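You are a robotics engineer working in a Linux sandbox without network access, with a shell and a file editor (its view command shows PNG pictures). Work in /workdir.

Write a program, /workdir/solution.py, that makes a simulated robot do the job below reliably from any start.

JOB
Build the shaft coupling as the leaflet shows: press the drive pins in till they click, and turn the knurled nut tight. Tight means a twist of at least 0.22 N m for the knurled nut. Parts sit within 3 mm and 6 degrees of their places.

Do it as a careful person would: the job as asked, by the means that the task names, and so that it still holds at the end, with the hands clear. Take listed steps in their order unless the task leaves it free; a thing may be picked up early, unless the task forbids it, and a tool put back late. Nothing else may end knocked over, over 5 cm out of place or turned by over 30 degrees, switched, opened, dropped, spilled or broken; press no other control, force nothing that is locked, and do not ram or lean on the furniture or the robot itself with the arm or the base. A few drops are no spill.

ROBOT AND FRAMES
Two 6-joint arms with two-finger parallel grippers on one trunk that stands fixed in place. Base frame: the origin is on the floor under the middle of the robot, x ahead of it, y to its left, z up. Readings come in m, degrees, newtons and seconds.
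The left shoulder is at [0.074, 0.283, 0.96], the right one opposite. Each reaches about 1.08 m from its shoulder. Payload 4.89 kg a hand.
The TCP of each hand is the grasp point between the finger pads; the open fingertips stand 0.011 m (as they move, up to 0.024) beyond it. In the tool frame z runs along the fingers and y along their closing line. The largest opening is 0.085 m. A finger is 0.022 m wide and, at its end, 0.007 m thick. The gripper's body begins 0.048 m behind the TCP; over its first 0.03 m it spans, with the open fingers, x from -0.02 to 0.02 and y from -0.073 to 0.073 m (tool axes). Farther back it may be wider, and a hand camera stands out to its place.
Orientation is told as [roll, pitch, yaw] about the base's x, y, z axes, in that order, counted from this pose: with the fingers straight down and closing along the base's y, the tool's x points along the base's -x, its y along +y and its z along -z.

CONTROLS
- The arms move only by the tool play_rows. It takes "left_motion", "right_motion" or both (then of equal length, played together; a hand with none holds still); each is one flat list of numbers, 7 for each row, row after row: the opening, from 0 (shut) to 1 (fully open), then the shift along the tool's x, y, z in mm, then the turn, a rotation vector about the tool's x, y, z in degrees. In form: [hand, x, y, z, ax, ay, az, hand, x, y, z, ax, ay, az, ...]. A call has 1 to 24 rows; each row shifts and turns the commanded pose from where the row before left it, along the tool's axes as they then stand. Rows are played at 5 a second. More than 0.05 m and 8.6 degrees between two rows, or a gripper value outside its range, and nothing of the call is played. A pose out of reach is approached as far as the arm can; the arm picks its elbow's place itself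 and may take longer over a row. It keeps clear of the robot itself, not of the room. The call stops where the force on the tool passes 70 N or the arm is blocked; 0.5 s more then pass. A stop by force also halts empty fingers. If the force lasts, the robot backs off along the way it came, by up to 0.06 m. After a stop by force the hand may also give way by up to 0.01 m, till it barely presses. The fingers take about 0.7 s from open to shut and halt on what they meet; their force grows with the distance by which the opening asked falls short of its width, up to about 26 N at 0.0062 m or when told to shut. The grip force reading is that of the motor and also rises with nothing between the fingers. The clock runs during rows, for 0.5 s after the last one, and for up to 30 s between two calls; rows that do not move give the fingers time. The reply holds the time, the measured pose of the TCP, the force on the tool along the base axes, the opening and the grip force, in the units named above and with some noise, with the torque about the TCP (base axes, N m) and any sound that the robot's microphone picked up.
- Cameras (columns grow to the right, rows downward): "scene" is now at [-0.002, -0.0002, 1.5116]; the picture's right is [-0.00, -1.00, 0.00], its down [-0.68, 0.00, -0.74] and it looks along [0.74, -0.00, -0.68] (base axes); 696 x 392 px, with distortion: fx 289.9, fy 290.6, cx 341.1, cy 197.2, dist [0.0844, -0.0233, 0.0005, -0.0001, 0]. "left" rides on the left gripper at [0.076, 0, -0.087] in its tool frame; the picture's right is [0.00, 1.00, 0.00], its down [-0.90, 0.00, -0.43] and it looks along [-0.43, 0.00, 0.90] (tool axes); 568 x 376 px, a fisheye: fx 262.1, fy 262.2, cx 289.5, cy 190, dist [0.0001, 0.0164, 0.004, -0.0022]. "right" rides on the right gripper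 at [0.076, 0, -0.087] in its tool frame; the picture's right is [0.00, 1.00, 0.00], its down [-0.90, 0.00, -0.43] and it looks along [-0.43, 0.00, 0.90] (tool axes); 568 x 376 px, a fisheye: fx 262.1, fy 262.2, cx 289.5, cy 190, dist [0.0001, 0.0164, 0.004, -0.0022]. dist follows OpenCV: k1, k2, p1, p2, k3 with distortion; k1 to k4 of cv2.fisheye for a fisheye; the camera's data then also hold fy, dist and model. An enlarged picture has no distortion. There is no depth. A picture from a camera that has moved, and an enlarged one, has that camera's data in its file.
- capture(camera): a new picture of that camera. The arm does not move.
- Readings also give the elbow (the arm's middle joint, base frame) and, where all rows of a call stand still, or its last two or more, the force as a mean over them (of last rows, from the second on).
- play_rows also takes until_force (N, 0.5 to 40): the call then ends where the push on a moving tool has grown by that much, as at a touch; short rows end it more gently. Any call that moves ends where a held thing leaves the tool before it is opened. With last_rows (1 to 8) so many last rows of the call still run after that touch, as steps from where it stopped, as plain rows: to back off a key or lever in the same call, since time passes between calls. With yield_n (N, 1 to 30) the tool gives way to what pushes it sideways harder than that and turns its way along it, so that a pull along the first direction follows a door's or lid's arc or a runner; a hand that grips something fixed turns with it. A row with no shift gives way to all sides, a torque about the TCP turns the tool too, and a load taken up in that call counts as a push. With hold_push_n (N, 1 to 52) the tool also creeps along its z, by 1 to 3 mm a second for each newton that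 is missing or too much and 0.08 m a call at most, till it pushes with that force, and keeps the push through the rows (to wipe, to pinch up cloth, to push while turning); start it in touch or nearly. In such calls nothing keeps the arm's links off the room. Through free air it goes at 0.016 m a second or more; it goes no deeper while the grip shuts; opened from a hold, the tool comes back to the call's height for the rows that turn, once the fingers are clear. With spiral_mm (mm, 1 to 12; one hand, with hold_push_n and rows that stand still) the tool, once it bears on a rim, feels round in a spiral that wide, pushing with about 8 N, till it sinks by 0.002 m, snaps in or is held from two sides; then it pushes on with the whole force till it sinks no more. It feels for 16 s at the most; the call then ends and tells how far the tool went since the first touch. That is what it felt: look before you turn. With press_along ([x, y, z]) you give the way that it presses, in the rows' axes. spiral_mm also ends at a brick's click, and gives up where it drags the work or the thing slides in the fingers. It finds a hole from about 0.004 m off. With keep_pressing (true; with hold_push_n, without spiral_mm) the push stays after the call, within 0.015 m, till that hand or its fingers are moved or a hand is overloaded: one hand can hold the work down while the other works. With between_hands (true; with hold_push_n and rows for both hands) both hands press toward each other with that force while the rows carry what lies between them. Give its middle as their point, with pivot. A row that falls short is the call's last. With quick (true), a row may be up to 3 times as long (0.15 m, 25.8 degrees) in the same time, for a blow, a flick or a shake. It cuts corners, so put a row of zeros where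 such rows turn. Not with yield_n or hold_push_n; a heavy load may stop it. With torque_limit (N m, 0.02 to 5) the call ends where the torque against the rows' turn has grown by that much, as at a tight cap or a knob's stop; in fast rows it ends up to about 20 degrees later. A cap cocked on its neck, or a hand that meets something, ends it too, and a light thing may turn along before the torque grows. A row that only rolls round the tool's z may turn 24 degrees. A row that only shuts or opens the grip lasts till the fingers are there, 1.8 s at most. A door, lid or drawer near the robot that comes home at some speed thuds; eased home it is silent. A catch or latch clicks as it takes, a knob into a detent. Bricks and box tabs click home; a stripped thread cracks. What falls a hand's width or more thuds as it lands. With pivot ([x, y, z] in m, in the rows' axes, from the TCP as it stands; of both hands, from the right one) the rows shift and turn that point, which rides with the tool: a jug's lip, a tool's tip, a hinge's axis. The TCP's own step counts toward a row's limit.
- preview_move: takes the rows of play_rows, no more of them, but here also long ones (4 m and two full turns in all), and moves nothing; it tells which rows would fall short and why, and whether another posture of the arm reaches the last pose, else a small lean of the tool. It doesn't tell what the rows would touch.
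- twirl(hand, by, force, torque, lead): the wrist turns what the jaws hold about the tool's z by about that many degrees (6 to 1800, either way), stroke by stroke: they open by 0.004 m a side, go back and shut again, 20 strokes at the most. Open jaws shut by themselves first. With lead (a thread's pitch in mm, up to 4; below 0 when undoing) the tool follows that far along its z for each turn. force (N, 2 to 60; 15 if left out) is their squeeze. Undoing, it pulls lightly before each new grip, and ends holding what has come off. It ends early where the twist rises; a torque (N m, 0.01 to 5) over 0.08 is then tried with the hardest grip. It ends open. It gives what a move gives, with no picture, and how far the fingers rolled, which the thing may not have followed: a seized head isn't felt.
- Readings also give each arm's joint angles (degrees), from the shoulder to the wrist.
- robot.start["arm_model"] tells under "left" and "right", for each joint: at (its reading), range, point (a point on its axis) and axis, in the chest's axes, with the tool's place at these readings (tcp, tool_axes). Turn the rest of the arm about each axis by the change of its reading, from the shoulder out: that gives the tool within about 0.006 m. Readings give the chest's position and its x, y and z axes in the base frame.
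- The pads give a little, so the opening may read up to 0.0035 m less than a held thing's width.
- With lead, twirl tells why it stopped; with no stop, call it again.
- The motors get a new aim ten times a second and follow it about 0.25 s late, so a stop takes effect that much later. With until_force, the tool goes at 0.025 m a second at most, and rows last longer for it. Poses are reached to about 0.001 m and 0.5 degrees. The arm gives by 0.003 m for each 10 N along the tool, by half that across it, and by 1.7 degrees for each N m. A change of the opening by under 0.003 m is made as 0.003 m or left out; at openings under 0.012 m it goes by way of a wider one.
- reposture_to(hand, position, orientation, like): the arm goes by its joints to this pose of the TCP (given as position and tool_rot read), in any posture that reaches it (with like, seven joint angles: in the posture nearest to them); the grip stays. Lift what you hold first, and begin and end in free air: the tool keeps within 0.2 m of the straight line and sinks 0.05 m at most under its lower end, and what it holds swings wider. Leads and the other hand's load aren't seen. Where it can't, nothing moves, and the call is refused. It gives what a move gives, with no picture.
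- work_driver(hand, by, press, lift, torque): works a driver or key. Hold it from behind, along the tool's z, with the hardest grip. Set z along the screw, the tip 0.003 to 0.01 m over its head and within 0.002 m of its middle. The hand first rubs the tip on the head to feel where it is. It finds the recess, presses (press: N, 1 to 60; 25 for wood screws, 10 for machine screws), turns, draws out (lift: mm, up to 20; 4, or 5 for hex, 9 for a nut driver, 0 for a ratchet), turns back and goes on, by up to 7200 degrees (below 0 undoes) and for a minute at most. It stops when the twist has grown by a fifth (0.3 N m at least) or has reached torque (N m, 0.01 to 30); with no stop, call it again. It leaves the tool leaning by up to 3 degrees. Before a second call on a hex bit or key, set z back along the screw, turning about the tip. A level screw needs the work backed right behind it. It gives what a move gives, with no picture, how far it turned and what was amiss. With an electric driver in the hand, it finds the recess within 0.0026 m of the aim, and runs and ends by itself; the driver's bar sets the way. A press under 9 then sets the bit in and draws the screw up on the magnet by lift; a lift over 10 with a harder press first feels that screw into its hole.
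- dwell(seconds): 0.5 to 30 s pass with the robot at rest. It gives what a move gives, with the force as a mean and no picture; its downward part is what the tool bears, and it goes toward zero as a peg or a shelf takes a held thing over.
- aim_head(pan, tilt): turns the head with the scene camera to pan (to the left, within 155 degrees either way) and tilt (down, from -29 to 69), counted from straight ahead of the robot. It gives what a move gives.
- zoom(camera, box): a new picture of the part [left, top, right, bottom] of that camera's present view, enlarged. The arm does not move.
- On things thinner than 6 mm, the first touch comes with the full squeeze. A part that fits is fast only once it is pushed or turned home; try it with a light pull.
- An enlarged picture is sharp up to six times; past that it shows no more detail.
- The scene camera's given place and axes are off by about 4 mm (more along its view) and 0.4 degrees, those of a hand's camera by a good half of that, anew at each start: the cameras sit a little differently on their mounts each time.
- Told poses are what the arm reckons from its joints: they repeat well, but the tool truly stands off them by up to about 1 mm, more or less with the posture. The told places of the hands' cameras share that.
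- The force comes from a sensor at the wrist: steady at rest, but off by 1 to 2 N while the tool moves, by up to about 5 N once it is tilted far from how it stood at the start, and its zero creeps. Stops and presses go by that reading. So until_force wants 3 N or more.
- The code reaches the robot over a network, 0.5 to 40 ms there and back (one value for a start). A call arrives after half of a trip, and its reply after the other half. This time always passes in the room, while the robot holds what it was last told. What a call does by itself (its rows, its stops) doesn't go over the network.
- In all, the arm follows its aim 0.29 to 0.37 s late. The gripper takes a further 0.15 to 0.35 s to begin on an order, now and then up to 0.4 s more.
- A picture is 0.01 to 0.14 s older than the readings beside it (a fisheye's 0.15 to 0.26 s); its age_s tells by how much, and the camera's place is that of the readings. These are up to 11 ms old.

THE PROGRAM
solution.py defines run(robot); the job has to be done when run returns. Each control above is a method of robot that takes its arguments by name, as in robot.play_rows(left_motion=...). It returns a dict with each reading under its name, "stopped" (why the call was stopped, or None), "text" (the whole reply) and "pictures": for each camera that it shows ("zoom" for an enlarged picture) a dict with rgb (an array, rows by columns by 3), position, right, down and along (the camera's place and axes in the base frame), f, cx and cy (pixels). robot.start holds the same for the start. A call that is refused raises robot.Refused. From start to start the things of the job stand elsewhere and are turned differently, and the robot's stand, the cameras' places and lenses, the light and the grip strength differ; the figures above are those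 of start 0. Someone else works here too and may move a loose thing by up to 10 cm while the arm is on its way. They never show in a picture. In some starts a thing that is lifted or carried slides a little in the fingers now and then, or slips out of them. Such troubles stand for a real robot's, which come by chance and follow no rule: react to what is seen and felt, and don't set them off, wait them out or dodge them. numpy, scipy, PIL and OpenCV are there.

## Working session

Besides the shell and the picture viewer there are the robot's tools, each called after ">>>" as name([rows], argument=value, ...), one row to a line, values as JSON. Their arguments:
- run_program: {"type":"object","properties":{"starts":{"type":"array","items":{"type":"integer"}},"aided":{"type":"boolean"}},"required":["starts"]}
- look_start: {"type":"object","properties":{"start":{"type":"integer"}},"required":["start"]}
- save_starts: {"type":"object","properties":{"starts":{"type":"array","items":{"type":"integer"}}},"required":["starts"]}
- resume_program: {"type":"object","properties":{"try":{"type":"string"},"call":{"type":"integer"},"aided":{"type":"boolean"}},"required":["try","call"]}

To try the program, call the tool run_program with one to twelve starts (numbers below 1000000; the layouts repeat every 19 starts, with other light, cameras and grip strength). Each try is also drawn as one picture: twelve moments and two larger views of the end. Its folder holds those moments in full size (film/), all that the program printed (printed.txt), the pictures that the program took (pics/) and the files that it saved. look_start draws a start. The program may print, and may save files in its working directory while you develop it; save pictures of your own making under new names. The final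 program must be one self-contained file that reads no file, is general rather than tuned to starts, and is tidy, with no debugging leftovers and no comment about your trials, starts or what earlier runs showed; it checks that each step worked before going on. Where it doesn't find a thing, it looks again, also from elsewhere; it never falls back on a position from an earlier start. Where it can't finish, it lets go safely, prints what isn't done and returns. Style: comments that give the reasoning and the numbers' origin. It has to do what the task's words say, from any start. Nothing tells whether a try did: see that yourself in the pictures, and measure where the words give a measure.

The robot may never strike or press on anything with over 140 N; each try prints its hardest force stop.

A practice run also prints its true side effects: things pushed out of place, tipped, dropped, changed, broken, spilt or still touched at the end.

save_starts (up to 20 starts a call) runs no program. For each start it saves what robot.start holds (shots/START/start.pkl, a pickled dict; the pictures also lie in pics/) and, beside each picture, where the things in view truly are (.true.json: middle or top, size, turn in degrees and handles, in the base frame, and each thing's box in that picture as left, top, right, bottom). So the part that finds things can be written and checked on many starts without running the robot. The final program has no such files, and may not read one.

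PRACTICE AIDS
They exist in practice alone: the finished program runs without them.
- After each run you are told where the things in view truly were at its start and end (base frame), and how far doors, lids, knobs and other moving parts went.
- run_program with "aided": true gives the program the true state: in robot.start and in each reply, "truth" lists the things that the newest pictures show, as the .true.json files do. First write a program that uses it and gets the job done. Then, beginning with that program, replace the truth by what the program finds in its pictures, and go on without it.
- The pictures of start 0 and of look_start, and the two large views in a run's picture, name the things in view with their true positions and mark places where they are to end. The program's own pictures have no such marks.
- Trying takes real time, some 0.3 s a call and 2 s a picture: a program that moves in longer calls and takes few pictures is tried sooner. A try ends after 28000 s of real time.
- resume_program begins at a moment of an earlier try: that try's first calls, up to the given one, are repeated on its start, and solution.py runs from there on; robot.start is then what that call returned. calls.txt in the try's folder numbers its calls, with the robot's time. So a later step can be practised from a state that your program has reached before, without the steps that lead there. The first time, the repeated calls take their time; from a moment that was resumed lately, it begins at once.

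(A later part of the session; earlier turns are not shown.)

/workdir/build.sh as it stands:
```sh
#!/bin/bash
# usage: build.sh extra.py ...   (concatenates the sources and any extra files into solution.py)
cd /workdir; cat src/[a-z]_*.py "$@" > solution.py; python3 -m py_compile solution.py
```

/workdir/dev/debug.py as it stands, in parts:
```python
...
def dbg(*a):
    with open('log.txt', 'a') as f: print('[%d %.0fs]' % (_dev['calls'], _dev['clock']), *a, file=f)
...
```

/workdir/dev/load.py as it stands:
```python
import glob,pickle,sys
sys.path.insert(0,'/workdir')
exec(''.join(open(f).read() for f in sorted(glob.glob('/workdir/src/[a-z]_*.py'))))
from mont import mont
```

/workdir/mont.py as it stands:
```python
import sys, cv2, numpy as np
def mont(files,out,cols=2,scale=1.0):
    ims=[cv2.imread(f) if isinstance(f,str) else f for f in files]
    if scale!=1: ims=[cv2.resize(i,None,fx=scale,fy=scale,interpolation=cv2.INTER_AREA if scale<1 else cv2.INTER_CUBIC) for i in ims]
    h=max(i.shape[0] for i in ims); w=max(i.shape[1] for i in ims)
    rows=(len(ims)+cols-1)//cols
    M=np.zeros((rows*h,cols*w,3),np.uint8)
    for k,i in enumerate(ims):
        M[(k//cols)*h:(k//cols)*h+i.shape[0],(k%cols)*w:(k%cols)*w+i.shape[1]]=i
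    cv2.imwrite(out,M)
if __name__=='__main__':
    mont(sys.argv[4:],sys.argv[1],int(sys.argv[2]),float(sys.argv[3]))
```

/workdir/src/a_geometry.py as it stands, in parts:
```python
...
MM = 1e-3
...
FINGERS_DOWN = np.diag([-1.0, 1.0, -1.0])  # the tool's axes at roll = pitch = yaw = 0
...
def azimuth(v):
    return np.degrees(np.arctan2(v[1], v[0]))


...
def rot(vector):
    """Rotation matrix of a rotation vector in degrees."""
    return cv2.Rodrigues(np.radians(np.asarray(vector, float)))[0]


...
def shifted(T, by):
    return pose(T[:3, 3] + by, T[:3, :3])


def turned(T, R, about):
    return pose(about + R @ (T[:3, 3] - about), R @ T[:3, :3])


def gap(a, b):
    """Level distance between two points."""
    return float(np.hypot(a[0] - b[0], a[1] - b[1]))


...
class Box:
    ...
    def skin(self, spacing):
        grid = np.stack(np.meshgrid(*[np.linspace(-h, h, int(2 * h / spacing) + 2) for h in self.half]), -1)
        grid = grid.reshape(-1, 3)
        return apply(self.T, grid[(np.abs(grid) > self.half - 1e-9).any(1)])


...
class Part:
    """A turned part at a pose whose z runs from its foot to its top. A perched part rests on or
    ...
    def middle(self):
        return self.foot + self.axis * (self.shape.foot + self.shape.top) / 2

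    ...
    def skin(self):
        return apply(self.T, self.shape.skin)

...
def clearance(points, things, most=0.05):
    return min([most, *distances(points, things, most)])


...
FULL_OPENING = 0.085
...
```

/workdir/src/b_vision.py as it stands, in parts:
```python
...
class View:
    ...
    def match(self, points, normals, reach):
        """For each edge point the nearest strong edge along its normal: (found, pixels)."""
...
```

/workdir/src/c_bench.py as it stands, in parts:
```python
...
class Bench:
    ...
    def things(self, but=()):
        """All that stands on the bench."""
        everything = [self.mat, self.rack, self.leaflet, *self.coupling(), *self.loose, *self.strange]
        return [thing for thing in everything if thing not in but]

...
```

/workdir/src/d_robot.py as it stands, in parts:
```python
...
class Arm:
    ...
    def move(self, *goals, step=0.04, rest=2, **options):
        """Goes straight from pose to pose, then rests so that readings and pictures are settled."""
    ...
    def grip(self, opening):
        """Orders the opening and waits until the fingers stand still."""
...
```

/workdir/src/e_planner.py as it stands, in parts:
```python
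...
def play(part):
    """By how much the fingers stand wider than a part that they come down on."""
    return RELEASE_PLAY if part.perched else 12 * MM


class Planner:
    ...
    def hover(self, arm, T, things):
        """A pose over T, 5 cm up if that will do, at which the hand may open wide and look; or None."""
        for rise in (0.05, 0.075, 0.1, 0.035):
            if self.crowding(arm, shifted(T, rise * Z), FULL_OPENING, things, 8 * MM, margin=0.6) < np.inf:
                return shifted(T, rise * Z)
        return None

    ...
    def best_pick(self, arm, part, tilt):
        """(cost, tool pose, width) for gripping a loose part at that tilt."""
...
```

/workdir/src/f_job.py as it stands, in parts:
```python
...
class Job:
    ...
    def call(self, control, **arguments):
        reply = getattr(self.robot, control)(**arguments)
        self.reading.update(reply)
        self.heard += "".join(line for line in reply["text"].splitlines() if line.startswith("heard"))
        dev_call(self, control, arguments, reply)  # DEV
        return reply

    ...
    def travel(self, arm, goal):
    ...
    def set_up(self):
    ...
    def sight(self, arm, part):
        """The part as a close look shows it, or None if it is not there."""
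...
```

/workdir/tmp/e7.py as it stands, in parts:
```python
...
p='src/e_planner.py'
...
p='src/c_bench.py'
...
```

```bash
cd /workdir && python3 dev/summary.py 20 | grep -v "stopped in row 1 " | cut -c1-190 | sed -n '220,290p'; cat > tmp/bushlog.py <<'E'
import glob,re,sys
for d in sorted(glob.glob('/workdir/runs/%s_*'%sys.argv[1])):
    L=open(d+'/log.txt').read().splitlines()
    cur=None
    for l in L+['[0 0s] == end']:
        w=l.split('] ',1)[-1]
        if w.startswith('=='):
            if cur: print(d[-3:],' '.join(cur))
            cur=[l.split(' ')[0][1:], w.split()[3][0], 't'+w.split()[5]] if 'rubber' in w else None
        elif cur is not None:
            if w.startswith('gripped'): cur.append('g%.1f/%s'%(float(w.split()[1])*1000,w.split()[2]))
            elif w.startswith('lowered'):
                m=re.match(r'lowered (\w+) left (\S+) short (\S+) miss (\[.*?\]) (\[.*?\])',w); cur.append('L%s:%s/s%d/f%s'%(m[1][0],m[2],float(m[3])*1000,m[5].replace('[','').replace(']','').split()[-1]))
            elif w.startswith('inspect'): cur.append('I'+w.split()[1]+'/'+w.replace(']','').split()[-1])
            elif 'left the tool' in w: cur.append('SLIP')
            elif w.startswith(('NOT','LOST','pressed')): cur.append(w.split()[0])
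print()
E
python3 tmp/bushlog.py 020 | cut -c1-170
```

```text
     [323 597s] held 0.89 [ 2. -0.3 -2.3] [ 0.2 -4.8 0. ]
   [333 610s] == rubber bush left tilt 10 cost 3.1 [0.769 0.221
##### 020_start205 layout 15 [361 839s The coupling is built, and its nut has been turned to 0.33 N m.
     [40 84s] scene [6, 6, 1, 1, 1, 1, 1] [('drive pin',  ([ 0.809, -0.141, 0.747]),  ([-0.27, -0.96, -0.09]))] strange []
   [40 84s] == drive pin right tilt 30 cost 4.2 [ 0.809 -0.141 
     [43 96s] sight 0.26 [ 0.808 -0.138 0.747] [-0.9 2.9 0.1] [-0.26 -0.96 -0.09] ('err',  ([ 1.7, 1.7, -0.8]))
     [146 284s] == rubber bush left tilt -40 cost 5.9 [1.082 0.209 0.751] 
   [184 355s] == rubber bush left tilt 10 cost 2.5 [0.952 0.113
     [196 379s] * play_rows stopped in row 7 (left hand): the held thing left the tool; the commanded pose is now the measured one [] []
     [197 379s] held 0.50 [-7.5 0.1 5.8] [ 0. -7.3 -0. ]
   [292 560s] == collared bush right tilt 20 cost 3.6 [ 0.955 -
     [320 599s] scene [0, 0, 0, 0, 0, 1, 1] [] strange [ ([0.82, 0.07, 0.75])]
     [323 608s] find [0, 0, 0, 0, 0, 1, 1] [] strange []
##### 020_start206 layout 16 [360 839s The coupling is built, and its nut has been turned to 0.33 N m.
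   [151 287s] == rubber bush left tilt 10 cost 2.1 [0.927 0.117
     [166 323s] * play_rows stopped in row 7 (left hand): the held thing left the tool; the commanded pose is now the measured one [] []
     [167 323s] held 0.83 [ 1.1 0.3 -2. ] [ 0.4 -9.7 -0.1]
     [167 323s] NOT IN
   [211 403s] == rubber bush left tilt 0 cost 0.7 [0.665 0.175 
   [228 431s] == rubber bush left tilt 0 cost 1.0 [0.651 0.055 
     [240 453s] * play_rows stopped in row 9 (left hand): the held thing left the tool; the commanded pose is now the measured one [] []
     [241 453s] held 0.75 [ 2.1 0.4 -7.4] [ 0.5 -15. -0.1]
     [241 453s] NOT IN
   [253 471s] == rubber bush left tilt 0 cost 1.0 [0.648 0.004 
     [265 491s] * play_rows stopped in row 8 (left hand): the held thing left the tool; the commanded pose is now the measured one [] []
     [266 491s] held 0.80 [ 0.9 -0.1 -2.7] [ 0.4 -6.2 -0. ]
##### 020_start207 layout 17  Stopped: Unfinished('no drive pin is to be seen where a hand can take it') | Not done: 1 x drive pin, 6 x rubber bush, 1 x spacer ring, 1 x hub flange, 1 x coll
     [40 82s] == drive pin left tilt -40 cost 5.8 [1.08 0.244 0.76 ] 
   [114 214s] == drive pin right tilt 0 cost 1.1 [0.788 0.075 0
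     [124 241s] * play_rows stopped in row 6 (right hand): the held thing left the tool; the commanded pose is now the measured one [] []
     [124 241s] LOST at [0.788 0.075 0.832]
     [129 249s] around [2, 6, 1, 1, 1, 1, 1] [('drive pin',  ([0.817, 0.062, 0.748]),  ([ 0.87, -0.48, -0.09]))] strange []
   [129 249s] == drive pin right tilt 0 cost 0.3 [ 0.777 -0.139
     [156 284s] scene [1, 6, 1, 1, 1, 1, 1] [('drive pin',  ([0.816, 0.064, 0.748]),  ([ 0.85, -0.52, -0.09]))] strange []
     [156 284s] Traceback (most recent call last):
##### 020_start209 layout 0 [362 824s The coupling is built, and its nut has been turned to 0.33 N m.
   [204 366s] == rubber bush left tilt 0 cost 1.0 [0.707 0.232 
     [215 388s] * play_rows stopped in row 12 (left hand): the held thing left the tool; the commanded pose is now the measured one [] []
   [236 420s] == rubber bush left tilt 0 cost 2.0 [0.684 0.126 
     [248 444s] * play_rows stopped in row 7 (left hand): the held thing left the tool; the commanded pose is now the measured one [] []
     [249 444s] held 0.84 [ 0.4 0.6 -0.3] [ 0.6 -4. 0. ]
   [255 451s] == spacer ring right tilt 0 cost 7.5 [ 0.692 -0.2
     [273 495s] inspect 0.59 [-0.1 -0. 1.8]
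   [273 495s] == hub flange right tilt 10 cost 2.1 [ 0.827 -0.1
     [275 499s] not there
     [276 499s] around [0, 0, 0, 1, 1, 1, 1] [] strange [ ([1.08, 0.2 , 0.75])]
     [326 590s] == knurled nut right tilt 20 cost 3.0 [ 0.962 -0.055 0.748] SPOT [0.76 0.235 0.74 ]
192 150 l t20 g20.4/1.8 SLIP LT:14.3/s0/f1.6 NOT LF:-0.3/s0/f2.5 I0.95/-0.5
192 176 l t0 g20.4/3.9 LT:20.2/s0/f0.1 LT:19.0/s0/f0.6 LT:18.7/s0/f-0.1 LT:16.8/s0/f0.1 I0.95/-0.
192 195 l t-10 g20.4/1.1 LT:-0.6/s0/f0.9 I0.96/-0.
192 212 r t0 g20.0/2.3 LF:-0.4/s0/f2. I0.91/-0.2
192 230 r t0 g19.6/5.6 LT:20.0/s0/f0.9 LT:19.6/s0/f0. LT:19.0/s0/f0.1 LT:18.9/s0/f0.7 I0.92/-0.1
192 249 r t-10 g20.4/1.6 LF:-0.7/s0/f0.8 I0.92/-0.6
193 171 r t20 g20.0/5.1 LT:20.5/s0/f0.1 LT:19.7/s0/f-0.2 LT:19.3/s0/f1. LT:18.7/s0/f0.4 I0.44/12.4 I0.14/2. I0.21/0.2 I0.10/-0.2 I0.69/-1.9 I0.13/-3.5 I0.13/-1.3
193 205 r t0 g20.5/1.4 LF:-0.3/s0/f1.3 I0.94/-0.3
193 222 l t0 g20.0/1.7 LF:-1.0/s0/f1.6 I0.91/-0.3
193 240 l t0 g20.8/2.9 SLIP LT:18.9/s0/f0.1 NOT LT:10.1/s0/f-0.9 LT:9.3/s0/f-1.1 LT:8.9/s0/f-0.5 LT:8.5/s0/f-0.8 I0.77/9.1 I0.13/0.6 I0.76/14.8 I0.17/0.
193 282 r t0 g22.0/7.6 SLIP LOST I0.12/0.4 I0.94/-0.3 I0.16/-1.8
193 308 r t0 SLIP g20.5/1.6 LF:-0.9/s0/f0.5 I0.93/-0.
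193 327 r t-10 g20.5/1.1 LF:-0.3/s0/f2.8 I0.94/-0.1
196 148 l t30 g20.2/1.1 LF:-0.3/s0/f-0.3 I0.94/-0.
196 163 l t0 g20.2/6.9 SLIP LOST
196 175 l t0 g20.2/1.4 LF:-1.4/s0/f1.7 I0.92/-0.6
196 191 l t0 g20.5/3.8 SLIP LT:12.2/s0/f1. LT:10.0/s0/f0.4 LF:-0.8/s0/f2. I0.93/-0.1
196 211 l t-10 g20.2/2.0 LF:-0.4/s0/f0.4 I0.92/0.3
196 226 l t10 g20.5/1.8 LF:-0.1/s0/f0.9 I0.93/-0.2
196 245 l t10 g20.2/5.8 LT:19.6/s0/f-0.4 LT:18.4/s0/f-0.4 LT:17.0/s0/f-0.4 LT:16.8/s0/f-0.1 I0.52/12.4
199 172 l t0 g20.9/1.5 LF:-1.0/s0/f0.5 I0.93/-0.3
199 191 l t0 g21.1/2.2 LF:-0.8/s0/f0.4 I0.94/-0.2
199 208 l t0 g20.4/1.0 LF:-0.1/s0/f1.9 I0.96/0.7
199 225 l t0 g20.4/0.1 LF:-0.5/s0/f-0.2 I0.94/-0.
199 241 l t0 g19.7/12.2 SLIP LOST
199 256 l t0 g20.4/1.4 LF:-1.0/s0/f-0.2 I0.94/0.2
199 271 l t0 SLIP g20.4/1.4 LF:-0.8/s0/f0.2 I0.95/0.2
201 148 l t20 g20.9/2.5 SLIP LT:13.3/s0/f1.2 NOT LF:-0.3/s0/f2.2 I0.94/0.1
201 176 l t10 g20.4/2.1 SLIP LT:14.4/s0/f3.4 LF:-1.4/s0/f0.6 I0.89/0.3
201 193 l t0 g20.9/2.4 SLIP LT:14.9/s0/f2.9 NOT LT:0.1/s0/f0.8 I0.96/-0.5
201 219 l t0 g20.9/2.6 LF:-0.6/s0/f0.4 I0.96/-0.2
201 235 l t0 g20.9/2.5 SLIP LT:14.1/s0/f2.8 LF:-1.2/s0/f0.7 I0.95/0.3
201 253 l t0 g20.4/1.3 LF:-1.6/s0/f2.2 I0.96/-0.3
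203 154 r t20 g20.9/3.6 LT:16.3/s0/f0.7 LT:6.5/s0/f0.3 LF:1.1/s0/f3.6 I0.91/-0.2
203 174 r t10 g19.6/0.1 LOST
203 187 r t20 g20.9/3.0 SLIP LT:11.3/s0/f1.2 NOT LF:-0.4/s0/f0. I0.94/0.
203 210 l t0 SLIP g20.9/3.4 LT:17.7/s0/f-0.4 LT:11.2/s0/f0.1 LF:1.0/s0/f2.5 I0.93/-0.7
203 232 l t0 g20.5/2.7 LF:-0.8/s0/f0.2 I0.95/-0.5
203 250 l t0 g20.5/2.1 LT:10.3/s0/f-1.6 LT:7.9/s0/f-1.9 LF:0.8/s0/f1.9 I0.62/12.8 I0.10/-2.9 I0.63/13.5
203 282 r t0 g21.6/6.0 LT:20.9/s0/f0.6 LT:20.4/s0/f-0.8 LF:-0.1/s0/f1.4 I0.92/-0.1
203 302 r t0 g20.5/1.2 LF:-0.7/s0/f2.1 I0.95/-0.1
204 192 r t30 SLIP g20.3/1.7 LF:0.1/s0/f0.1 I0.96/0.3
204 210 l t20 g20.3/4.8 LT:19.2/s0/f-0.2 LT:18.6/s0/f0.6 LT:16.8/s0/f0.5 LT:11.4/s0/f0.7 I0.76/14.1 I0.14/-2.9 I0.59/17.6 I0.14/0.2 I0.25/-0.1 I0.20/-1.
204 246 r t0
204 251 r t0 g20.3/1.7 LOST I0.15/-2.5 I0.96/-0.7 I0.15/0.5 I0.26/-0.3 I0.19/-1.7
204 282 l t0 SLIP g20.3/2.2 LF:-1.1/s0/f1.8 I0.95/-0.
204 303 r t10 g20.3/2.3 SLIP LT:15.0/s0/f1.3 NOT LF:0.0/s0/f2.5 I0.97/1.1
204 333 l t10 SLIP g20.8/1.3 LF:-0.9/s0/f-0.1 I0.94/-0.1
204 354 r t0 g20.3/1.4 LF:-1.3/s0/f-0.1 I0.97/0.2
205 146 l t-40 g20.5/3.0 LT:17.3/s0/f-0.7 LF:-0.1/s0/f0.2 I0.98/0.
205 166 l t30 g20.9/1.8 LF:0.1/s0/f0. I0.95/0.1
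205 184 l t10 g20.5/2.7 SLIP LT:13.0/s0/f1.2 LF:-0.6/s0/f0.5 I0.92/0.7
205 202 l t0 g20.5/0.9 LF:0.1/s0/f0.5 I0.90/-0.6
205 218 r t0 g20.5/2.8 LF:-0.7/s0/f2.4 I0.91/-0.5
205 239 r t10 g20.5/1.0 LF:-0.4/s0/f1.1 I0.89/0.6
206 151 l t10 g20.8/1.7 SLIP LT:13.9/s0/f-0.5 NOT LF:-0.1/s0/f2.4 I0.95/-0.2
206 177 l t0 g20.8/1.6 LF:-0.0/s0/f0. I0.95/-0.6
206 194 l t0 g20.0/1.4 LF:-0.4/s0/f-0.6 I0.96/0.4
206 211 l t0 SLIP g20.8/2.7 LF:-0.3/s0/f-0.2 I0.96/-0.1
206 228 l t0 g20.8/2.3 SLIP LT:11.9/s0/f-0.3 NOT LF:4.0/s4/f0.1 I0.96/-0.4
206 253 l t0 g21.2/2.0 SLIP LT:11.6/s0/f0.6 LF:-0.8/s0/f0.8 I0.96/-0.6
209 153 l t0 g19.9/1.0 LF:-0.1/s0/f0.5 I0.94/-0.3
209 170 l t0 g20.7/2.2 LF:-1.4/s0/f0.5 I0.95/0.3
209 189 l t0 g20.4/1.1 LF:-0.5/s0/f1.6 I0.94/-0.
209 204 l t0 g20.4/2.0 SLIP LT:0.0/s0/f2.8 I0.95/0.1
209 220 l t0 g20.7/2.8 LF:-0.5/s0/f0.9 I0.96/0.1
209 236 l t0 g20.7/2.0 SLIP LT:13.1/s0/f0.5 LF:-0.9/s0/f1.8 I0.94/0.
```

```bash
cd /workdir && cat dev/state.py dev/t_plan.py dev/ed.py; ls runs/020_start207/*.jpg | tail -8; ls runs/020_start200/*.jpg | tail -12; ls runs/020_start193/*.jpg | sed -n '30,52p'
```

```text
exec(open('/workdir/dev/load.py').read()); exec(open('/workdir/dev/debug.py').read())
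class R: pass
def restore(path, f=1e9):
    S=pickle.load(open(path,'rb'))
    r=R(); r.start=dict(pickle.load(open('/workdir/shots/0/start.pkl','rb'))); r.start.update(S['reading'])
    job=Job(r); b=job.bench=Bench.__new__(Bench)
    b.height=S['height']; b.base=Part('base',S['base']); b.strange=[]; b.mat_colour=S.get('mat_colour',np.array([.15,.13,-.8]))
    b.fitted=[Part(*p) for p in S['fitted']]; b.loose=[Part(*p) for p in S['loose']]; b.free_seats=[Part(*p) for p in S['seats']]
    for k,(T,h) in S['boxes'].items(): setattr(b,k,Box(T,h))
    for a,m,p in zip(job.arms,S['mounts'],S['parked']): a.mount=m; a.parked=p
    job.scene_shift=S['shift']; job.planner=Planner(b,job.arms)
    T=S['told']
    v=View(shrunk(dict(rgb=cv2.imdecode(S['png'],1),f=S['f'],cx=S['centre'][0],cy=S['centre'][1],position=T[:3,3],right=T[:3,0],down=T[:3,1],along=T[:3,2]),f),inverse(T)@S['T'],[Box(*h) for h in S['hiders']])
    job.S=S
    for p,k in zip(b.loose,S.get('perched',[])): p.perched=k
    job.held=[Part(*p) for p in S['held']]
    return job,v
def setT(job,arm,T,opening=None):
    job.reading[arm.hand+'_position']=T[:3,3]; job.reading[arm.hand+'_tool_rot']=Rotation.from_matrix(T[:3,:3]@FINGERS_DOWN.T).as_euler('xyz',degrees=True)
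    job.reading[arm.hand+'_joint angles']=arm.kinematics.solve(T,0)[0]
    if opening is not None: job.reading[arm.hand+'_gripper_width']=opening
exec(open('dev/load.py').read()); exec(open('dev/debug.py').read())
import json
class R: pass
def setup(n):
    D=pickle.load(open(f'runs/009_start{n}/survey.pkl','rb'))
    r=R(); r.start=D['start']; job=Job(r); v=View(stitch(D['tiles'][0],D['tiles'][1:],1300)); b=job.bench=Bench(v); b.survey(v)
    job.planner=Planner(b,job.arms)
    for a in job.arms: a.parked=True
    for kind, count in NEEDED.items():
        spots = [HOLE_CIRCLE * heading(60 * k) for k in range(6)] if count == 6 else [np.zeros(3)]
        b.free_seats += [Part(kind, b.base.T @ pose(spot + STEPS[kind].seat * Z)) for spot in spots]
    return job
def simulate(job):
    b,P=job.bench,job.planner; out=[]; worst=0
    def setT(arm,T):
        job.reading[arm.hand+'_position']=T[:3,3]; job.reading[arm.hand+'_tool_rot']=Rotation.from_matrix(T[:3,:3]@FINGERS_DOWN.T).as_euler('xyz',degrees=True)
        job.reading[arm.hand+'_joint angles']=arm.kinematics.solve(T)[0]
    def go(arm,T):
        if P.route(arm,T) is None: out.append('NOROUTE')
        setT(arm,T)
    parks=[pose([0.42, 0.56 * a.kinematics.side, 1.0], FINGERS_DOWN) for a in job.arms]
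    for a,T in zip(job.arms,parks): setT(a,T)
    for kind in NEEDED:
        k=0
        while b.seats(kind):
            t0=time.time(); p=P.choose(kind); worst=max(worst,time.time()-t0); k+=1
            if p is None or k>12: out.append('FAIL '+kind); return out,worst
            arm=p.arm
            for a,T in zip(job.arms,parks):
                if a is not arm and not a.parked: go(a,T); a.parked=True
            arm.parked=False; job.reading[arm.hand+'_gripper_width']=.085
            go(arm,P.hover(arm,p.T,b.things(but=[p.part]))); b.loose.remove(p.part); arm.held=p.part.moved(inverse(p.T)); job.reading[arm.hand+'_gripper_width']=STEPS[kind].width
            c,place,T,short=P.best_place(arm,arm.held,p.width,p.places)
            go(arm,shifted(T,P.approach(place)*Z)); arm.held=None; setT(arm,P.hover(arm,T,b.things()+[place])); job.reading[arm.hand+'_gripper_width']=.085
            seat=place in b.free_seats
            if seat: b.free_seats.remove(place); b.fitted.append(place)
            else: b.loose.append(place)
            out.append('%s%s%d%s%s(%.1f)'%(kind.split()[-1][:3] if kind!='collared bush' else 'col',arm.hand[0].upper(),p.tilt,'' if seat else '>SPOT','+%d'%(short*1e3) if short else '',p.cost))
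    return out,worst
if __name__=='__main__':
  for n in [int(a) for a in sys.argv[1:]] or (1,3,5,6,10,12,13,15,17,18):
    out,w=simulate(setup(n)); print(n,'%.0fs'%w,' '.join(out),flush=True)
def edit(p, pairs):
    s=open(p).read()
    for a,b in pairs:
        assert s.count(a)==1,(p,a,s.count(a))
        s=s.replace(a,b)
    open(p,'w').write(s)
def between(p, a, b, new):
    s=open(p).read(); i=s.index(a); j=s.index(b,i) if b else len(s)
    open(p,'w').write(s[:i]+new+s[j:])
runs/020_start207/v0114_inspect.jpg
runs/020_start207/v0119_sight.jpg
runs/020_start207/v0129_around.jpg
runs/020_start207/v0131_sight.jpg
runs/020_start207/v0138_held.jpg
runs/020_start207/v0139_over.jpg
runs/020_start207/v0146_inspect.jpg
runs/020_start207/v0156_scene.jpg
runs/020_start200/v0142_over.jpg
runs/020_start200/v0150_inspect.jpg
runs/020_start200/v0152_sight.jpg
runs/020_start200/v0159_held.jpg
runs/020_start200/v0170_sight.jpg
runs/020_start200/v0177_held.jpg
runs/020_start200/v0178_over.jpg
runs/020_start200/v0186_inspect.jpg
runs/020_start200/v0188_sight.jpg
runs/020_start200/v0189_around.jpg
runs/020_start200/v0198_scene.jpg
runs/020_start200/v0201_find.jpg
runs/020_start193/v0183_over.jpg
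runs/020_start193/v0192_inspect.jpg
runs/020_start193/v0202_scene.jpg
runs/020_start193/v0205_find.jpg
runs/020_start193/v0207_sight.jpg
runs/020_start193/v0214_held.jpg
runs/020_start193/v0215_over.jpg
runs/020_start193/v0222_inspect.jpg
runs/020_start193/v0227_sight.jpg
runs/020_start193/v0233_held.jpg
runs/020_start193/v0234_over.jpg
runs/020_start193/v0240_inspect.jpg
runs/020_start193/v0242_sight.jpg
runs/020_start193/v0249_held.jpg
runs/020_start193/v0250_over.jpg
runs/020_start193/v0255_held.jpg
runs/020_start193/v0258_held.jpg
runs/020_start193/v0259_over.jpg
runs/020_start193/v0269_inspect.jpg
runs/020_start193/v0279_scene.jpg
runs/020_start193/v0282_find.jpg
runs/020_start193/v0284_sight.jpg
runs/020_start193/v0290_held.jpg
```

```bash
cd /workdir && python3 mont.py tmp/m.png 3 0.8 runs/020_start207/v0129_around.jpg runs/020_start200/v0201_find.jpg runs/020_start193/v0192_inspect.jpg runs/020_start193/v0205_find.jpg runs/020_start196/v0266_inspect.jpg runs/020_start193/v0269_inspect.jpg
```

```text
(no output)
```

View /workdir/tmp/m.png

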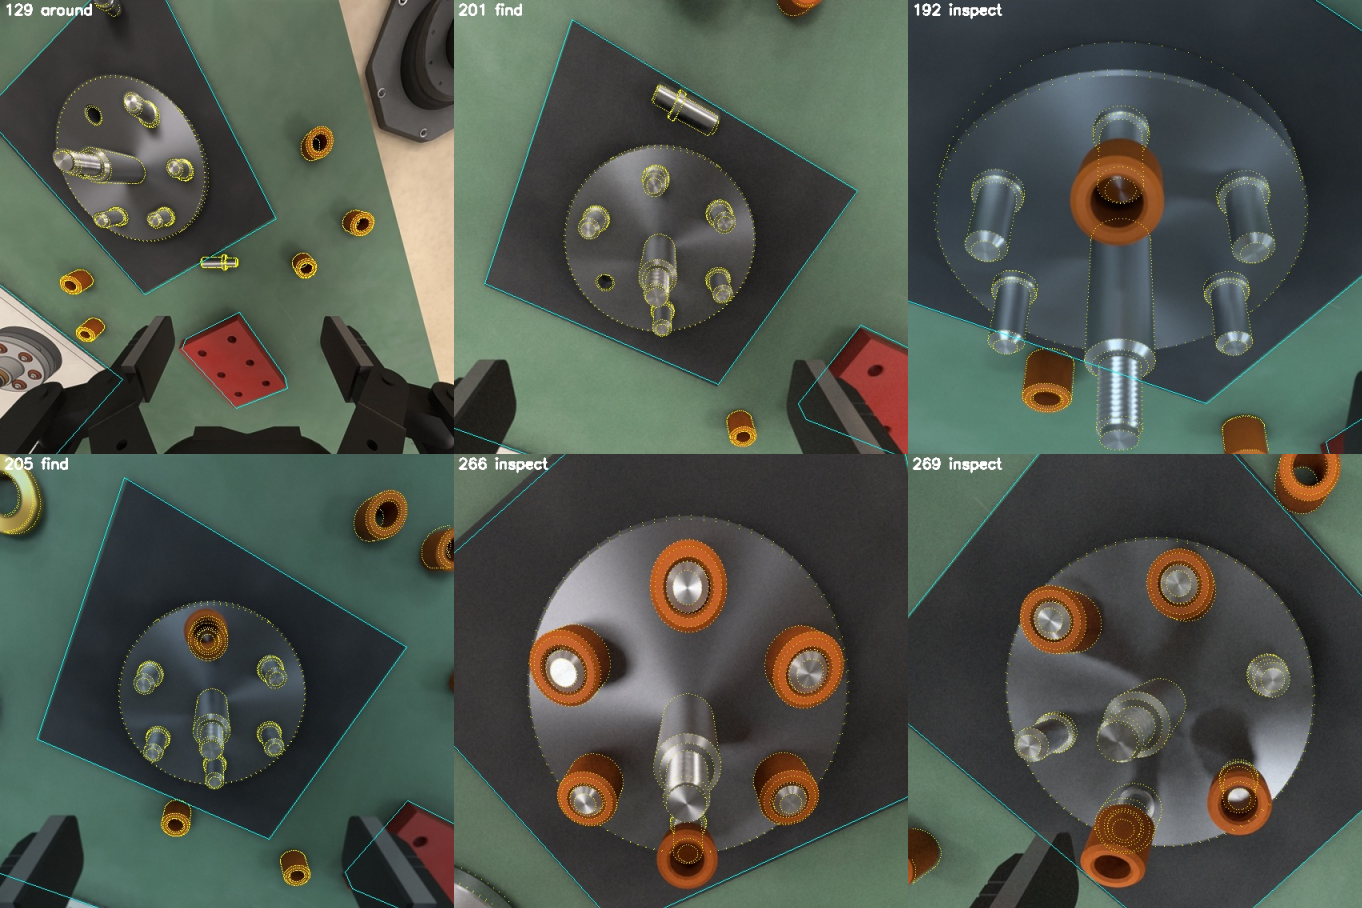

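```bash
cd /workdir && cat > tmp/bushyaw.py <<'E'
exec(open('/workdir/dev/load.py').read())
import glob,pickle,re
rows=[]
for d in sorted(glob.glob('/workdir/runs/020_*')):
    L=open(d+'/log.txt').read().splitlines()
    for i,l in enumerate(L):
        if '== rubber' not in l: continue
        seg=[]
        for m in L[i+1:]:
            if '== ' in m: break
            seg.append(m)
        h=[m for m in seg if '] held 0' in m]; lo=[m for m in seg if 'lowered' in m]
        if not h or not lo: continue
        n=int(h[0][1:].split()[0]); S=pickle.load(open(d+'/s%04d_held.pkl'%n,'rb')); hand=l.split()[5]
        r=S['reading']; p=np.array(r[hand+'_position'])
        ts=[t for t in S['truth'] if t['name']=='rubber bush']; t=min(ts,key=lambda t:np.linalg.norm(t['centre']-p))
        if not rows: print(t)
        R=Rotation.from_euler('xyz',r[hand+'_tool_rot'],degrees=True).as_matrix()@FINGERS_DOWN
        turn=[v for k,v in t.items() if 'turn' in k][0]
        ho=Part(*S['held'][0])
        rows.append(((turn-azimuth(R[:,1]))%180,r[hand+'_gripper_width']*1e3,r[hand+'_gripper_force'],'ok' if 'lowered False' in lo[0] or 'left -' in lo[0] or 'left 0' in lo[0] else 'TROUBLE',d[-3:],((ho.middle-t['centre'])@R*1e3).round(1)))
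for r in sorted(rows,key=lambda r:r[0]%90): print('%5.0f %5.0f %.1f %.1f'%(r[0],r[0]%90,r[1],r[2]),*r[3:])
E
python3 tmp/bushyaw.py
```

```text
{'name': 'rubber bush', 'centre': [0.741, -0.077, 0.817], 'size': [0.022, 0.022, 0.022], 'yaw': -132.0, 'tilt': 1, 'foot_top_z': [0.805, 0.828]}Traceback (most recent call last):
  File "/workdir/tmp/bushyaw.py", line 19, in <module>
    turn=[v for k,v in t.items() if 'turn' in k][0]
         ~~~~~~~~~~~~~~~~~~~~~~~~~~~~~~~~~~~~~~~^^^
IndexError: list index out of range
```

```bash
cd /workdir && sed -i "s/turn=\[v for k,v in t.items() if 'turn' in k\]\[0\]/turn=t['yaw']/" tmp/bushyaw.py && python3 tmp/bushyaw.py
```

```text
{'name': 'rubber bush', 'centre': [0.741, -0.077, 0.817], 'size': [0.022, 0.022, 0.022], 'yaw': -132.0, 'tilt': 1, 'foot_top_z': [0.805, 0.828]}
   90     0 20.0 5.6 TROUBLE 193 [-1.7  0.   1.9]
    1     1 21.2 2.4 TROUBLE 206 [-1.1 -0.3  1.5]
   92     2 20.9 2.4 TROUBLE 201 [-1.1 -0.6  2.5]
   94     4 20.9 2.2 TROUBLE 201 [-0.9  0.1  2.6]
    6     6 20.9 3.4 TROUBLE 203 [-0.3  1.2  1.1]
    7     7 20.8 2.5 ok 206 [-0.8 -0.4  1. ]
   97     7 20.5 4.0 TROUBLE 196 [0.2 0.1 0.5]
   98     8 20.5 3.3 TROUBLE 205 [-1.5  0.9  1.4]
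   99     9 20.9 2.0 ok 201 [0.1 0.2 1.3]
  100    10 21.6 6.6 TROUBLE 203 [0.7 0.8 0.3]
   13    13 20.9 2.1 ok 205 [-0.3  0.7  0.2]
   15    15 19.6 5.3 TROUBLE 192 [-0.4 -0.2  1.6]
  106    16 20.4 1.9 ok 199 [-1.5  0.9  1.2]
  107    17 20.0 2.3 ok 192 [0.2 0.2 1.7]
   17    17 20.3 0.7 ok 204 [-1.7 -0.4  0.2]
  109    19 20.5 1.6 ok 205 [ 0.   0.5 -0.1]
  110    20 20.5 2.0 ok 193 [-0.3  0.6  1.4]
  110    20 20.2 1.5 ok 196 [-1.1 -0.7  1.1]
   20    20 20.2 1.4 ok 196 [-1.  -1.2  1.3]
  111    21 20.0 1.2 ok 193 [ 0.1 -0.1  0.5]
   22    22 19.9 1.7 ok 209 [-0.5 -0.5  0.8]
   22    22 20.5 1.6 ok 203 [0.7 0.  0.4]
  112    22 20.4 0.6 ok 192 [-0.1  0.3  0.6]
  112    22 20.4 0.0 ok 199 [0.2 0.8 0.5]
   23    23 20.4 1.5 ok 199 [-0.   0.6 -0.3]
  114    24 20.5 0.9 ok 193 [-1.  -0.4  0.8]
  115    25 20.4 0.9 ok 192 [-0.6 -0.3  1.1]
   27    27 20.4 0.9 ok 199 [-0.9  0.7  1.1]
   28    28 20.4 0.9 ok 209 [-0.9  0.2  0.1]
  118    28 20.5 0.8 ok 193 [-0.1  0.1  1. ]
  120    30 20.3 2.0 ok 204 [-2.1  1.   1. ]
   31    31 20.5 3.1 ok 205 [-1.   0.8  1. ]
   33    33 20.3 2.0 ok 204 [-0.7  0.   0.9]
   35    35 20.9 2.7 TROUBLE 201 [-1.2 -0.4  1.6]
  127    37 20.8 2.6 TROUBLE 206 [-1.  -0.3  1.7]
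  129    39 20.9 2.2 ok 199 [-0.4 -0.1  0.8]
  129    39 20.4 3.3 TROUBLE 192 [-0.7 -0.1  1. ]
   42    42 20.9 3.0 TROUBLE 203 [-1.   0.7  1.5]
  133    43 20.9 3.4 TROUBLE 203 [-0.1  0.4  0.8]
   44    44 20.2 5.7 TROUBLE 196 [-2.8 -0.4  2.4]
   45    45 21.1 2.2 ok 199 [-0.   0.   0.5]
   50    50 20.7 2.3 ok 209 [-1.2 -0.   1.3]
  142    52 20.5 2.8 TROUBLE 205 [-0.5  0.4  1. ]
   52    52 20.8 2.8 TROUBLE 193 [-0.3 -0.7  1.2]
  146    56 20.8 1.3 TROUBLE 206 [-1.2 -0.   1.9]
   58    58 20.8 1.5 ok 206 [-1.5  0.3  1.2]
  156    66 20.5 0.8 ok 205 [-0.5  1.1  0.8]
  157    67 20.0 0.9 ok 206 [-0.7 -0.4  0.5]
  158    68 20.4 0.9 ok 201 [ 0.8 -0.5  0.4]
   68    68 20.5 0.7 ok 196 [-0.5 -0.9  0.4]
  159    69 20.2 1.5 ok 196 [0.3 0.3 0.5]
  164    74 20.4 1.5 ok 209 [-1.  -0.4  0.6]
   74    74 20.5 2.1 TROUBLE 203 [-1.7  0.1  2. ]
  168    78 20.4 2.0 TROUBLE 192 [-1.9 -0.5  2.6]
   79    79 20.5 2.7 ok 203 [-1.7 -0.4  1.3]
   79    79 20.8 1.3 ok 204 [-0.5  0.6  0. ]
   79    79 20.3 2.6 TROUBLE 204 [-1.5  0.7  0.8]
   82    82 20.9 2.2 TROUBLE 201 [-1.5 -0.7  2.5]
  173    83 20.7 2.3 TROUBLE 209 [-0.3 -0.6  0.8]
   85    85 20.7 2.4 ok 209 [-0.6 -0.6  1.2]
   89    89 20.3 5.1 TROUBLE 204 [-1.1 -0.4  0.8]
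```

```bash
cd /workdir && cat > dev/x_grip.py <<'E'

def run(robot):
    job = Job(robot); job.set_up(); b, P = job.bench, job.planner
    part = min((p for p in b.loose if p.kind == 'rubber bush'), key=lambda p: p.middle[0] - 3 * clearance(p.skin(), b.things(but=[p, b.mat])))
    arm = job.arms[0]
    c, T, w = P.best_pick(arm, part, 0)
    job.travel(arm, P.hover(arm, T, b.things(but=[part]))); arm.grip(FULL_OPENING); part = job.sight(arm, part)
    c, T, w = P.best_pick(arm, part, 0); arm.asked = 0.034; job.travel(arm, shifted(T, 0.05 * Z)); arm.move(T, step=0.005)
    def rd(): return '%.1f/%.1f' % (arm.opening * 1e3, job.reading['left_gripper_force'])
    for yaw in (0, 11, 22, 33):
        for asked in (19.8, 20.4, 21.0):
            arm.grip(0.034); arm.move(turned(T, rot(Z * yaw), T[:3, 3])); arm.asked = asked * MM; out = []
            for k in range(4): arm.play([np.zeros(6)]); out.append(rd())
            for k in range(3): job.call('dwell', seconds=0.5); out.append(rd())
            t = min((t for t in job.reading['truth'] if t['name'] == 'rubber bush'), key=lambda t: gap(t['centre'], T[:3, 3])) if job.reading.get('truth') else None
            dbg('X', yaw, asked, 'rel', t and round((t['yaw'] - azimuth(arm.T[:3, 1])) % 45), *out)
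    arm.grip(0.034); arm.move(shifted(T, 0.06 * Z))
E
./build.sh dev/debug.py dev/x_grip.py
```

```text
(no output)
```

>>> run_program(starts=[201,209], aided=true)

```text
start 201: the program ran to its end; ended at 214 s after 155 calls; force stops 0; side effects: none; picture: runs/021_start201/film.png
truly, at the start (base frame, m): rubber bush middle [0.645, 0.161, 0.751], turned 48.0 degrees; rubber bush middle [0.846, 0.25, 0.751], turned -111.0 degrees; rubber bush middle [1.024, 0.352, 0.751], turned -8.0 degrees; rubber bush middle [0.976, 0.332, 0.751], turned -54.0 degrees; rubber bush middle [0.685, 0.094, 0.751], turned 101.0 degrees; rubber bush middle [0.692, 0.396, 0.751], turned -178.0 degrees; spacer ring middle [0.786, -0.044, 0.745], turned -22.0 degrees; hub flange middle [0.927, -0.118, 0.758], turned -22.0 degrees; collared bush middle [0.999, 0.111, 0.759], turned -114.0 degrees; thick washer middle [0.664, -0.151, 0.744], turned -11.0 degrees; drive pin middle [0.747, 0.376, 0.76], turned 108.0 degrees; drive pin middle [0.723, 0.239, 0.76], turned -8.0 degrees; drive pin middle [0.688, 0.168, 0.76], turned 128.0 degrees; drive pin middle [0.782, 0.281, 0.76], turned -6.0 degrees; drive pin middle [0.704, 0.326, 0.76], turned -38.0 degrees; drive pin middle [0.919, 0.516, 0.76], turned -68.0 degrees
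truly, at the end (base frame, m): rubber bush middle [0.645, 0.161, 0.751], turned 48.0 degrees; rubber bush middle [0.846, 0.25, 0.751], turned -111.0 degrees; rubber bush middle [1.024, 0.352, 0.751], turned -8.0 degrees; rubber bush middle [0.976, 0.332, 0.751], turned -54.0 degrees; rubber bush middle [0.686, 0.094, 0.751], turned 115.0 degrees; rubber bush middle [0.692, 0.396, 0.751], turned -178.0 degrees; spacer ring middle [0.786, -0.044, 0.745], turned -22.0 degrees; hub flange middle [0.927, -0.118, 0.758], turned -22.0 degrees; thick washer middle [0.664, -0.151, 0.744], turned -11.0 degrees; drive pin middle [0.747, 0.376, 0.76], turned 108.0 degrees; drive pin middle [0.723, 0.239, 0.76], turned -8.0 degrees; drive pin middle [0.688, 0.168, 0.76], turned 128.0 degrees; drive pin middle [0.782, 0.281, 0.76], turned -6.0 degrees; drive pin middle [0.704, 0.326, 0.76], turned -38.0 degrees; drive pin middle [0.919, 0.516, 0.76], turned -68.0 degrees; knurled nut middle [0.718, -0.223, 0.748], turned -165.0 degrees

start 209: the program ran to its end; ended at 217 s after 154 calls; force stops 0; side effects: none; picture: runs/021_start209/film.png
truly, at the start (base frame, m): rubber bush middle [0.708, 0.232, 0.751], turned -13.0 degrees; rubber bush middle [0.882, 0.471, 0.751], turned 100.0 degrees; rubber bush middle [0.793, 0.24, 0.751], turned -136.0 degrees; rubber bush middle [0.905, 0.402, 0.751], turned -100.0 degrees; rubber bush middle [0.684, 0.124, 0.751], turned -50.0 degrees; rubber bush middle [0.926, 0.176, 0.751], turned -110.0 degrees; spacer ring middle [0.695, -0.272, 0.745], turned 81.0 degrees; hub flange middle [0.827, -0.13, 0.758], turned 56.0 degrees; collared bush middle [0.912, -0.392, 0.759], turned 72.0 degrees; thick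 washer middle [0.823, -0.253, 0.744], turned -12.0 degrees; drive pin middle [0.748, 0.258, 0.76], turned 146.0 degrees; drive pin middle [1.0, 0.255, 0.76], turned 68.0 degrees; drive pin middle [0.982, -0.002, 0.76], turned -76.0 degrees; drive pin middle [0.782, 0.191, 0.76], turned -46.0 degrees; drive pin middle [0.976, 0.175, 0.76], turned 54.0 degrees; drive pin middle [0.675, 0.361, 0.76], turned -145.0 degrees
truly, at the end (base frame, m): rubber bush middle [0.708, 0.232, 0.751], turned -13.0 degrees; rubber bush middle [0.793, 0.24, 0.751], turned -136.0 degrees; rubber bush middle [0.905, 0.402, 0.751], turned -100.0 degrees; rubber bush middle [0.684, 0.124, 0.751], turned -48.0 degrees; rubber bush middle [0.926, 0.176, 0.751], turned -110.0 degrees; spacer ring middle [0.695, -0.272, 0.745], turned 81.0 degrees; hub flange middle [0.827, -0.13, 0.758], turned 56.0 degrees; collared bush middle [0.912, -0.392, 0.759], turned 72.0 degrees; thick washer middle [0.823, -0.253, 0.744], turned -12.0 degrees; drive pin middle [0.748, 0.258, 0.76], turned 146.0 degrees; drive pin middle [1.0, 0.255, 0.76], turned 68.0 degrees; drive pin middle [0.982, -0.002, 0.76], turned -76.0 degrees; drive pin middle [0.782, 0.191, 0.76], turned -46.0 degrees; drive pin middle [0.976, 0.175, 0.76], turned 54.0 degrees; drive pin middle [0.675, 0.361, 0.76], turned -145.0 degrees; knurled nut middle [0.962, -0.056, 0.748], turned 66.0 degrees
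```

```bash
cd /workdir && grep -h " X " runs/021_*/log.txt; grep -h "stopped\|\*" runs/021_*/log.txt | head
```

```text
[54 107s] X 0 19.8 rel 25 20.9/1.7 20.9/1.4 20.9/1.4 20.9/1.3 20.4/1.3 20.4/1.3 20.9/1.3
[63 116s] X 0 20.4 rel 24 20.4/0.1 20.4/0.1 20.4/0.1 20.4/0.0 20.4/0.0 20.4/0.0 20.4/0.0
[72 125s] X 0 21.0 rel 24 20.4/0.0 20.4/0.1 20.4/0.0 20.4/0.0 20.4/0.0 20.4/0.1 20.4/0.0
[81 135s] X 11 19.8 rel 16 20.4/2.0 20.4/2.5 20.4/1.5 20.4/1.6 20.4/1.8 20.4/1.9 20.4/1.6
[90 144s] X 11 20.4 rel 20 20.9/1.1 20.9/0.8 20.9/0.8 20.9/1.2 20.9/1.4 20.9/0.8 20.9/1.6
[99 153s] X 11 21.0 rel 20 20.9/0.0 20.9/0.0 20.9/0.0 20.9/0.1 20.9/0.1 20.9/0.2 20.9/0.1
[108 163s] X 22 19.8 rel 10 20.9/2.4 20.9/1.8 20.9/2.2 20.9/2.5 20.9/2.9 20.9/2.3 20.9/2.0
[117 172s] X 22 20.4 rel 12 20.9/1.1 20.9/0.9 20.9/1.2 20.9/0.6 20.9/0.7 20.9/1.1 20.9/1.0
[126 181s] X 22 21.0 rel 16 21.1/0.3 21.1/0.2 21.1/0.2 21.1/0.4 21.1/0.6 21.1/0.6 21.1/0.7
[135 191s] X 33 19.8 rel 5 20.9/2.0 20.9/1.4 20.9/2.1 20.9/1.7 20.9/1.9 20.9/2.1 20.9/2.0
[144 201s] X 33 20.4 rel 6 23.9/0.0 21.1/2.2 21.1/1.6 21.1/2.2 21.1/2.2 21.1/1.4 21.1/2.0
[153 210s] X 33 21.0 rel 7 21.1/0.6 21.1/0.7 21.1/1.4 21.1/0.8 21.1/0.5 21.1/0.7 21.1/0.7
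[53 108s] X 0 19.8 rel 11 20.7/1.7 20.7/2.0 20.7/1.9 20.7/1.6 20.7/1.8 20.7/1.9 20.7/1.8
[62 118s] X 0 20.4 rel 13 21.3/0.6 21.3/0.5 21.3/1.1 21.3/1.4 21.3/1.0 21.3/0.8 21.3/0.9
[71 127s] X 0 21.0 rel 13 21.6/0.9 21.6/1.0 21.6/0.9 21.6/0.7 21.6/0.4 21.6/0.8 21.6/0.6
[80 137s] X 11 19.8 rel 2 20.7/3.0 20.7/2.8 20.7/2.0 20.7/3.2 20.7/2.8 20.7/2.8 20.7/3.4
[89 146s] X 11 20.4 rel 2 21.3/1.5 21.3/1.4 21.3/1.2 21.3/1.8 21.3/1.2 21.3/1.7 21.3/0.9
[98 156s] X 11 21.0 rel 3 21.6/1.0 21.6/0.9 21.6/1.0 21.6/1.1 21.6/1.0 21.6/1.2 21.6/1.0
[107 165s] X 22 19.8 rel 37 20.7/2.7 20.7/2.5 20.7/2.3 20.7/2.4 20.7/2.9 20.7/2.6 20.7/2.6
[116 175s] X 22 20.4 rel 36 21.3/1.3 21.3/1.6 21.3/1.1 21.3/1.7 21.3/1.2 21.3/1.5 21.3/1.8
[125 184s] X 22 21.0 rel 36 21.6/1.0 21.6/0.8 21.6/0.8 21.6/1.1 21.6/0.8 21.6/0.9 21.6/1.3
[134 194s] X 33 19.8 rel 24 19.9/1.5 19.9/1.2 19.9/1.3 19.9/1.3 19.9/0.3 19.9/1.5 19.9/1.4
[143 204s] X 33 20.4 rel 24 20.4/1.5 20.4/0.9 20.4/1.0 20.4/1.2 20.4/1.1 20.4/1.3 20.4/1.0
[152 213s] X 33 21.0 rel 24 21.3/0.1 21.3/0.0 21.3/0.1 21.3/0.1 21.3/0.0 21.3/0.0 21.3/0.0
[138 195s]    * play_rows stopped in row 1 (left hand): the held thing left the tool; the commanded pose is now the measured one [] []
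```

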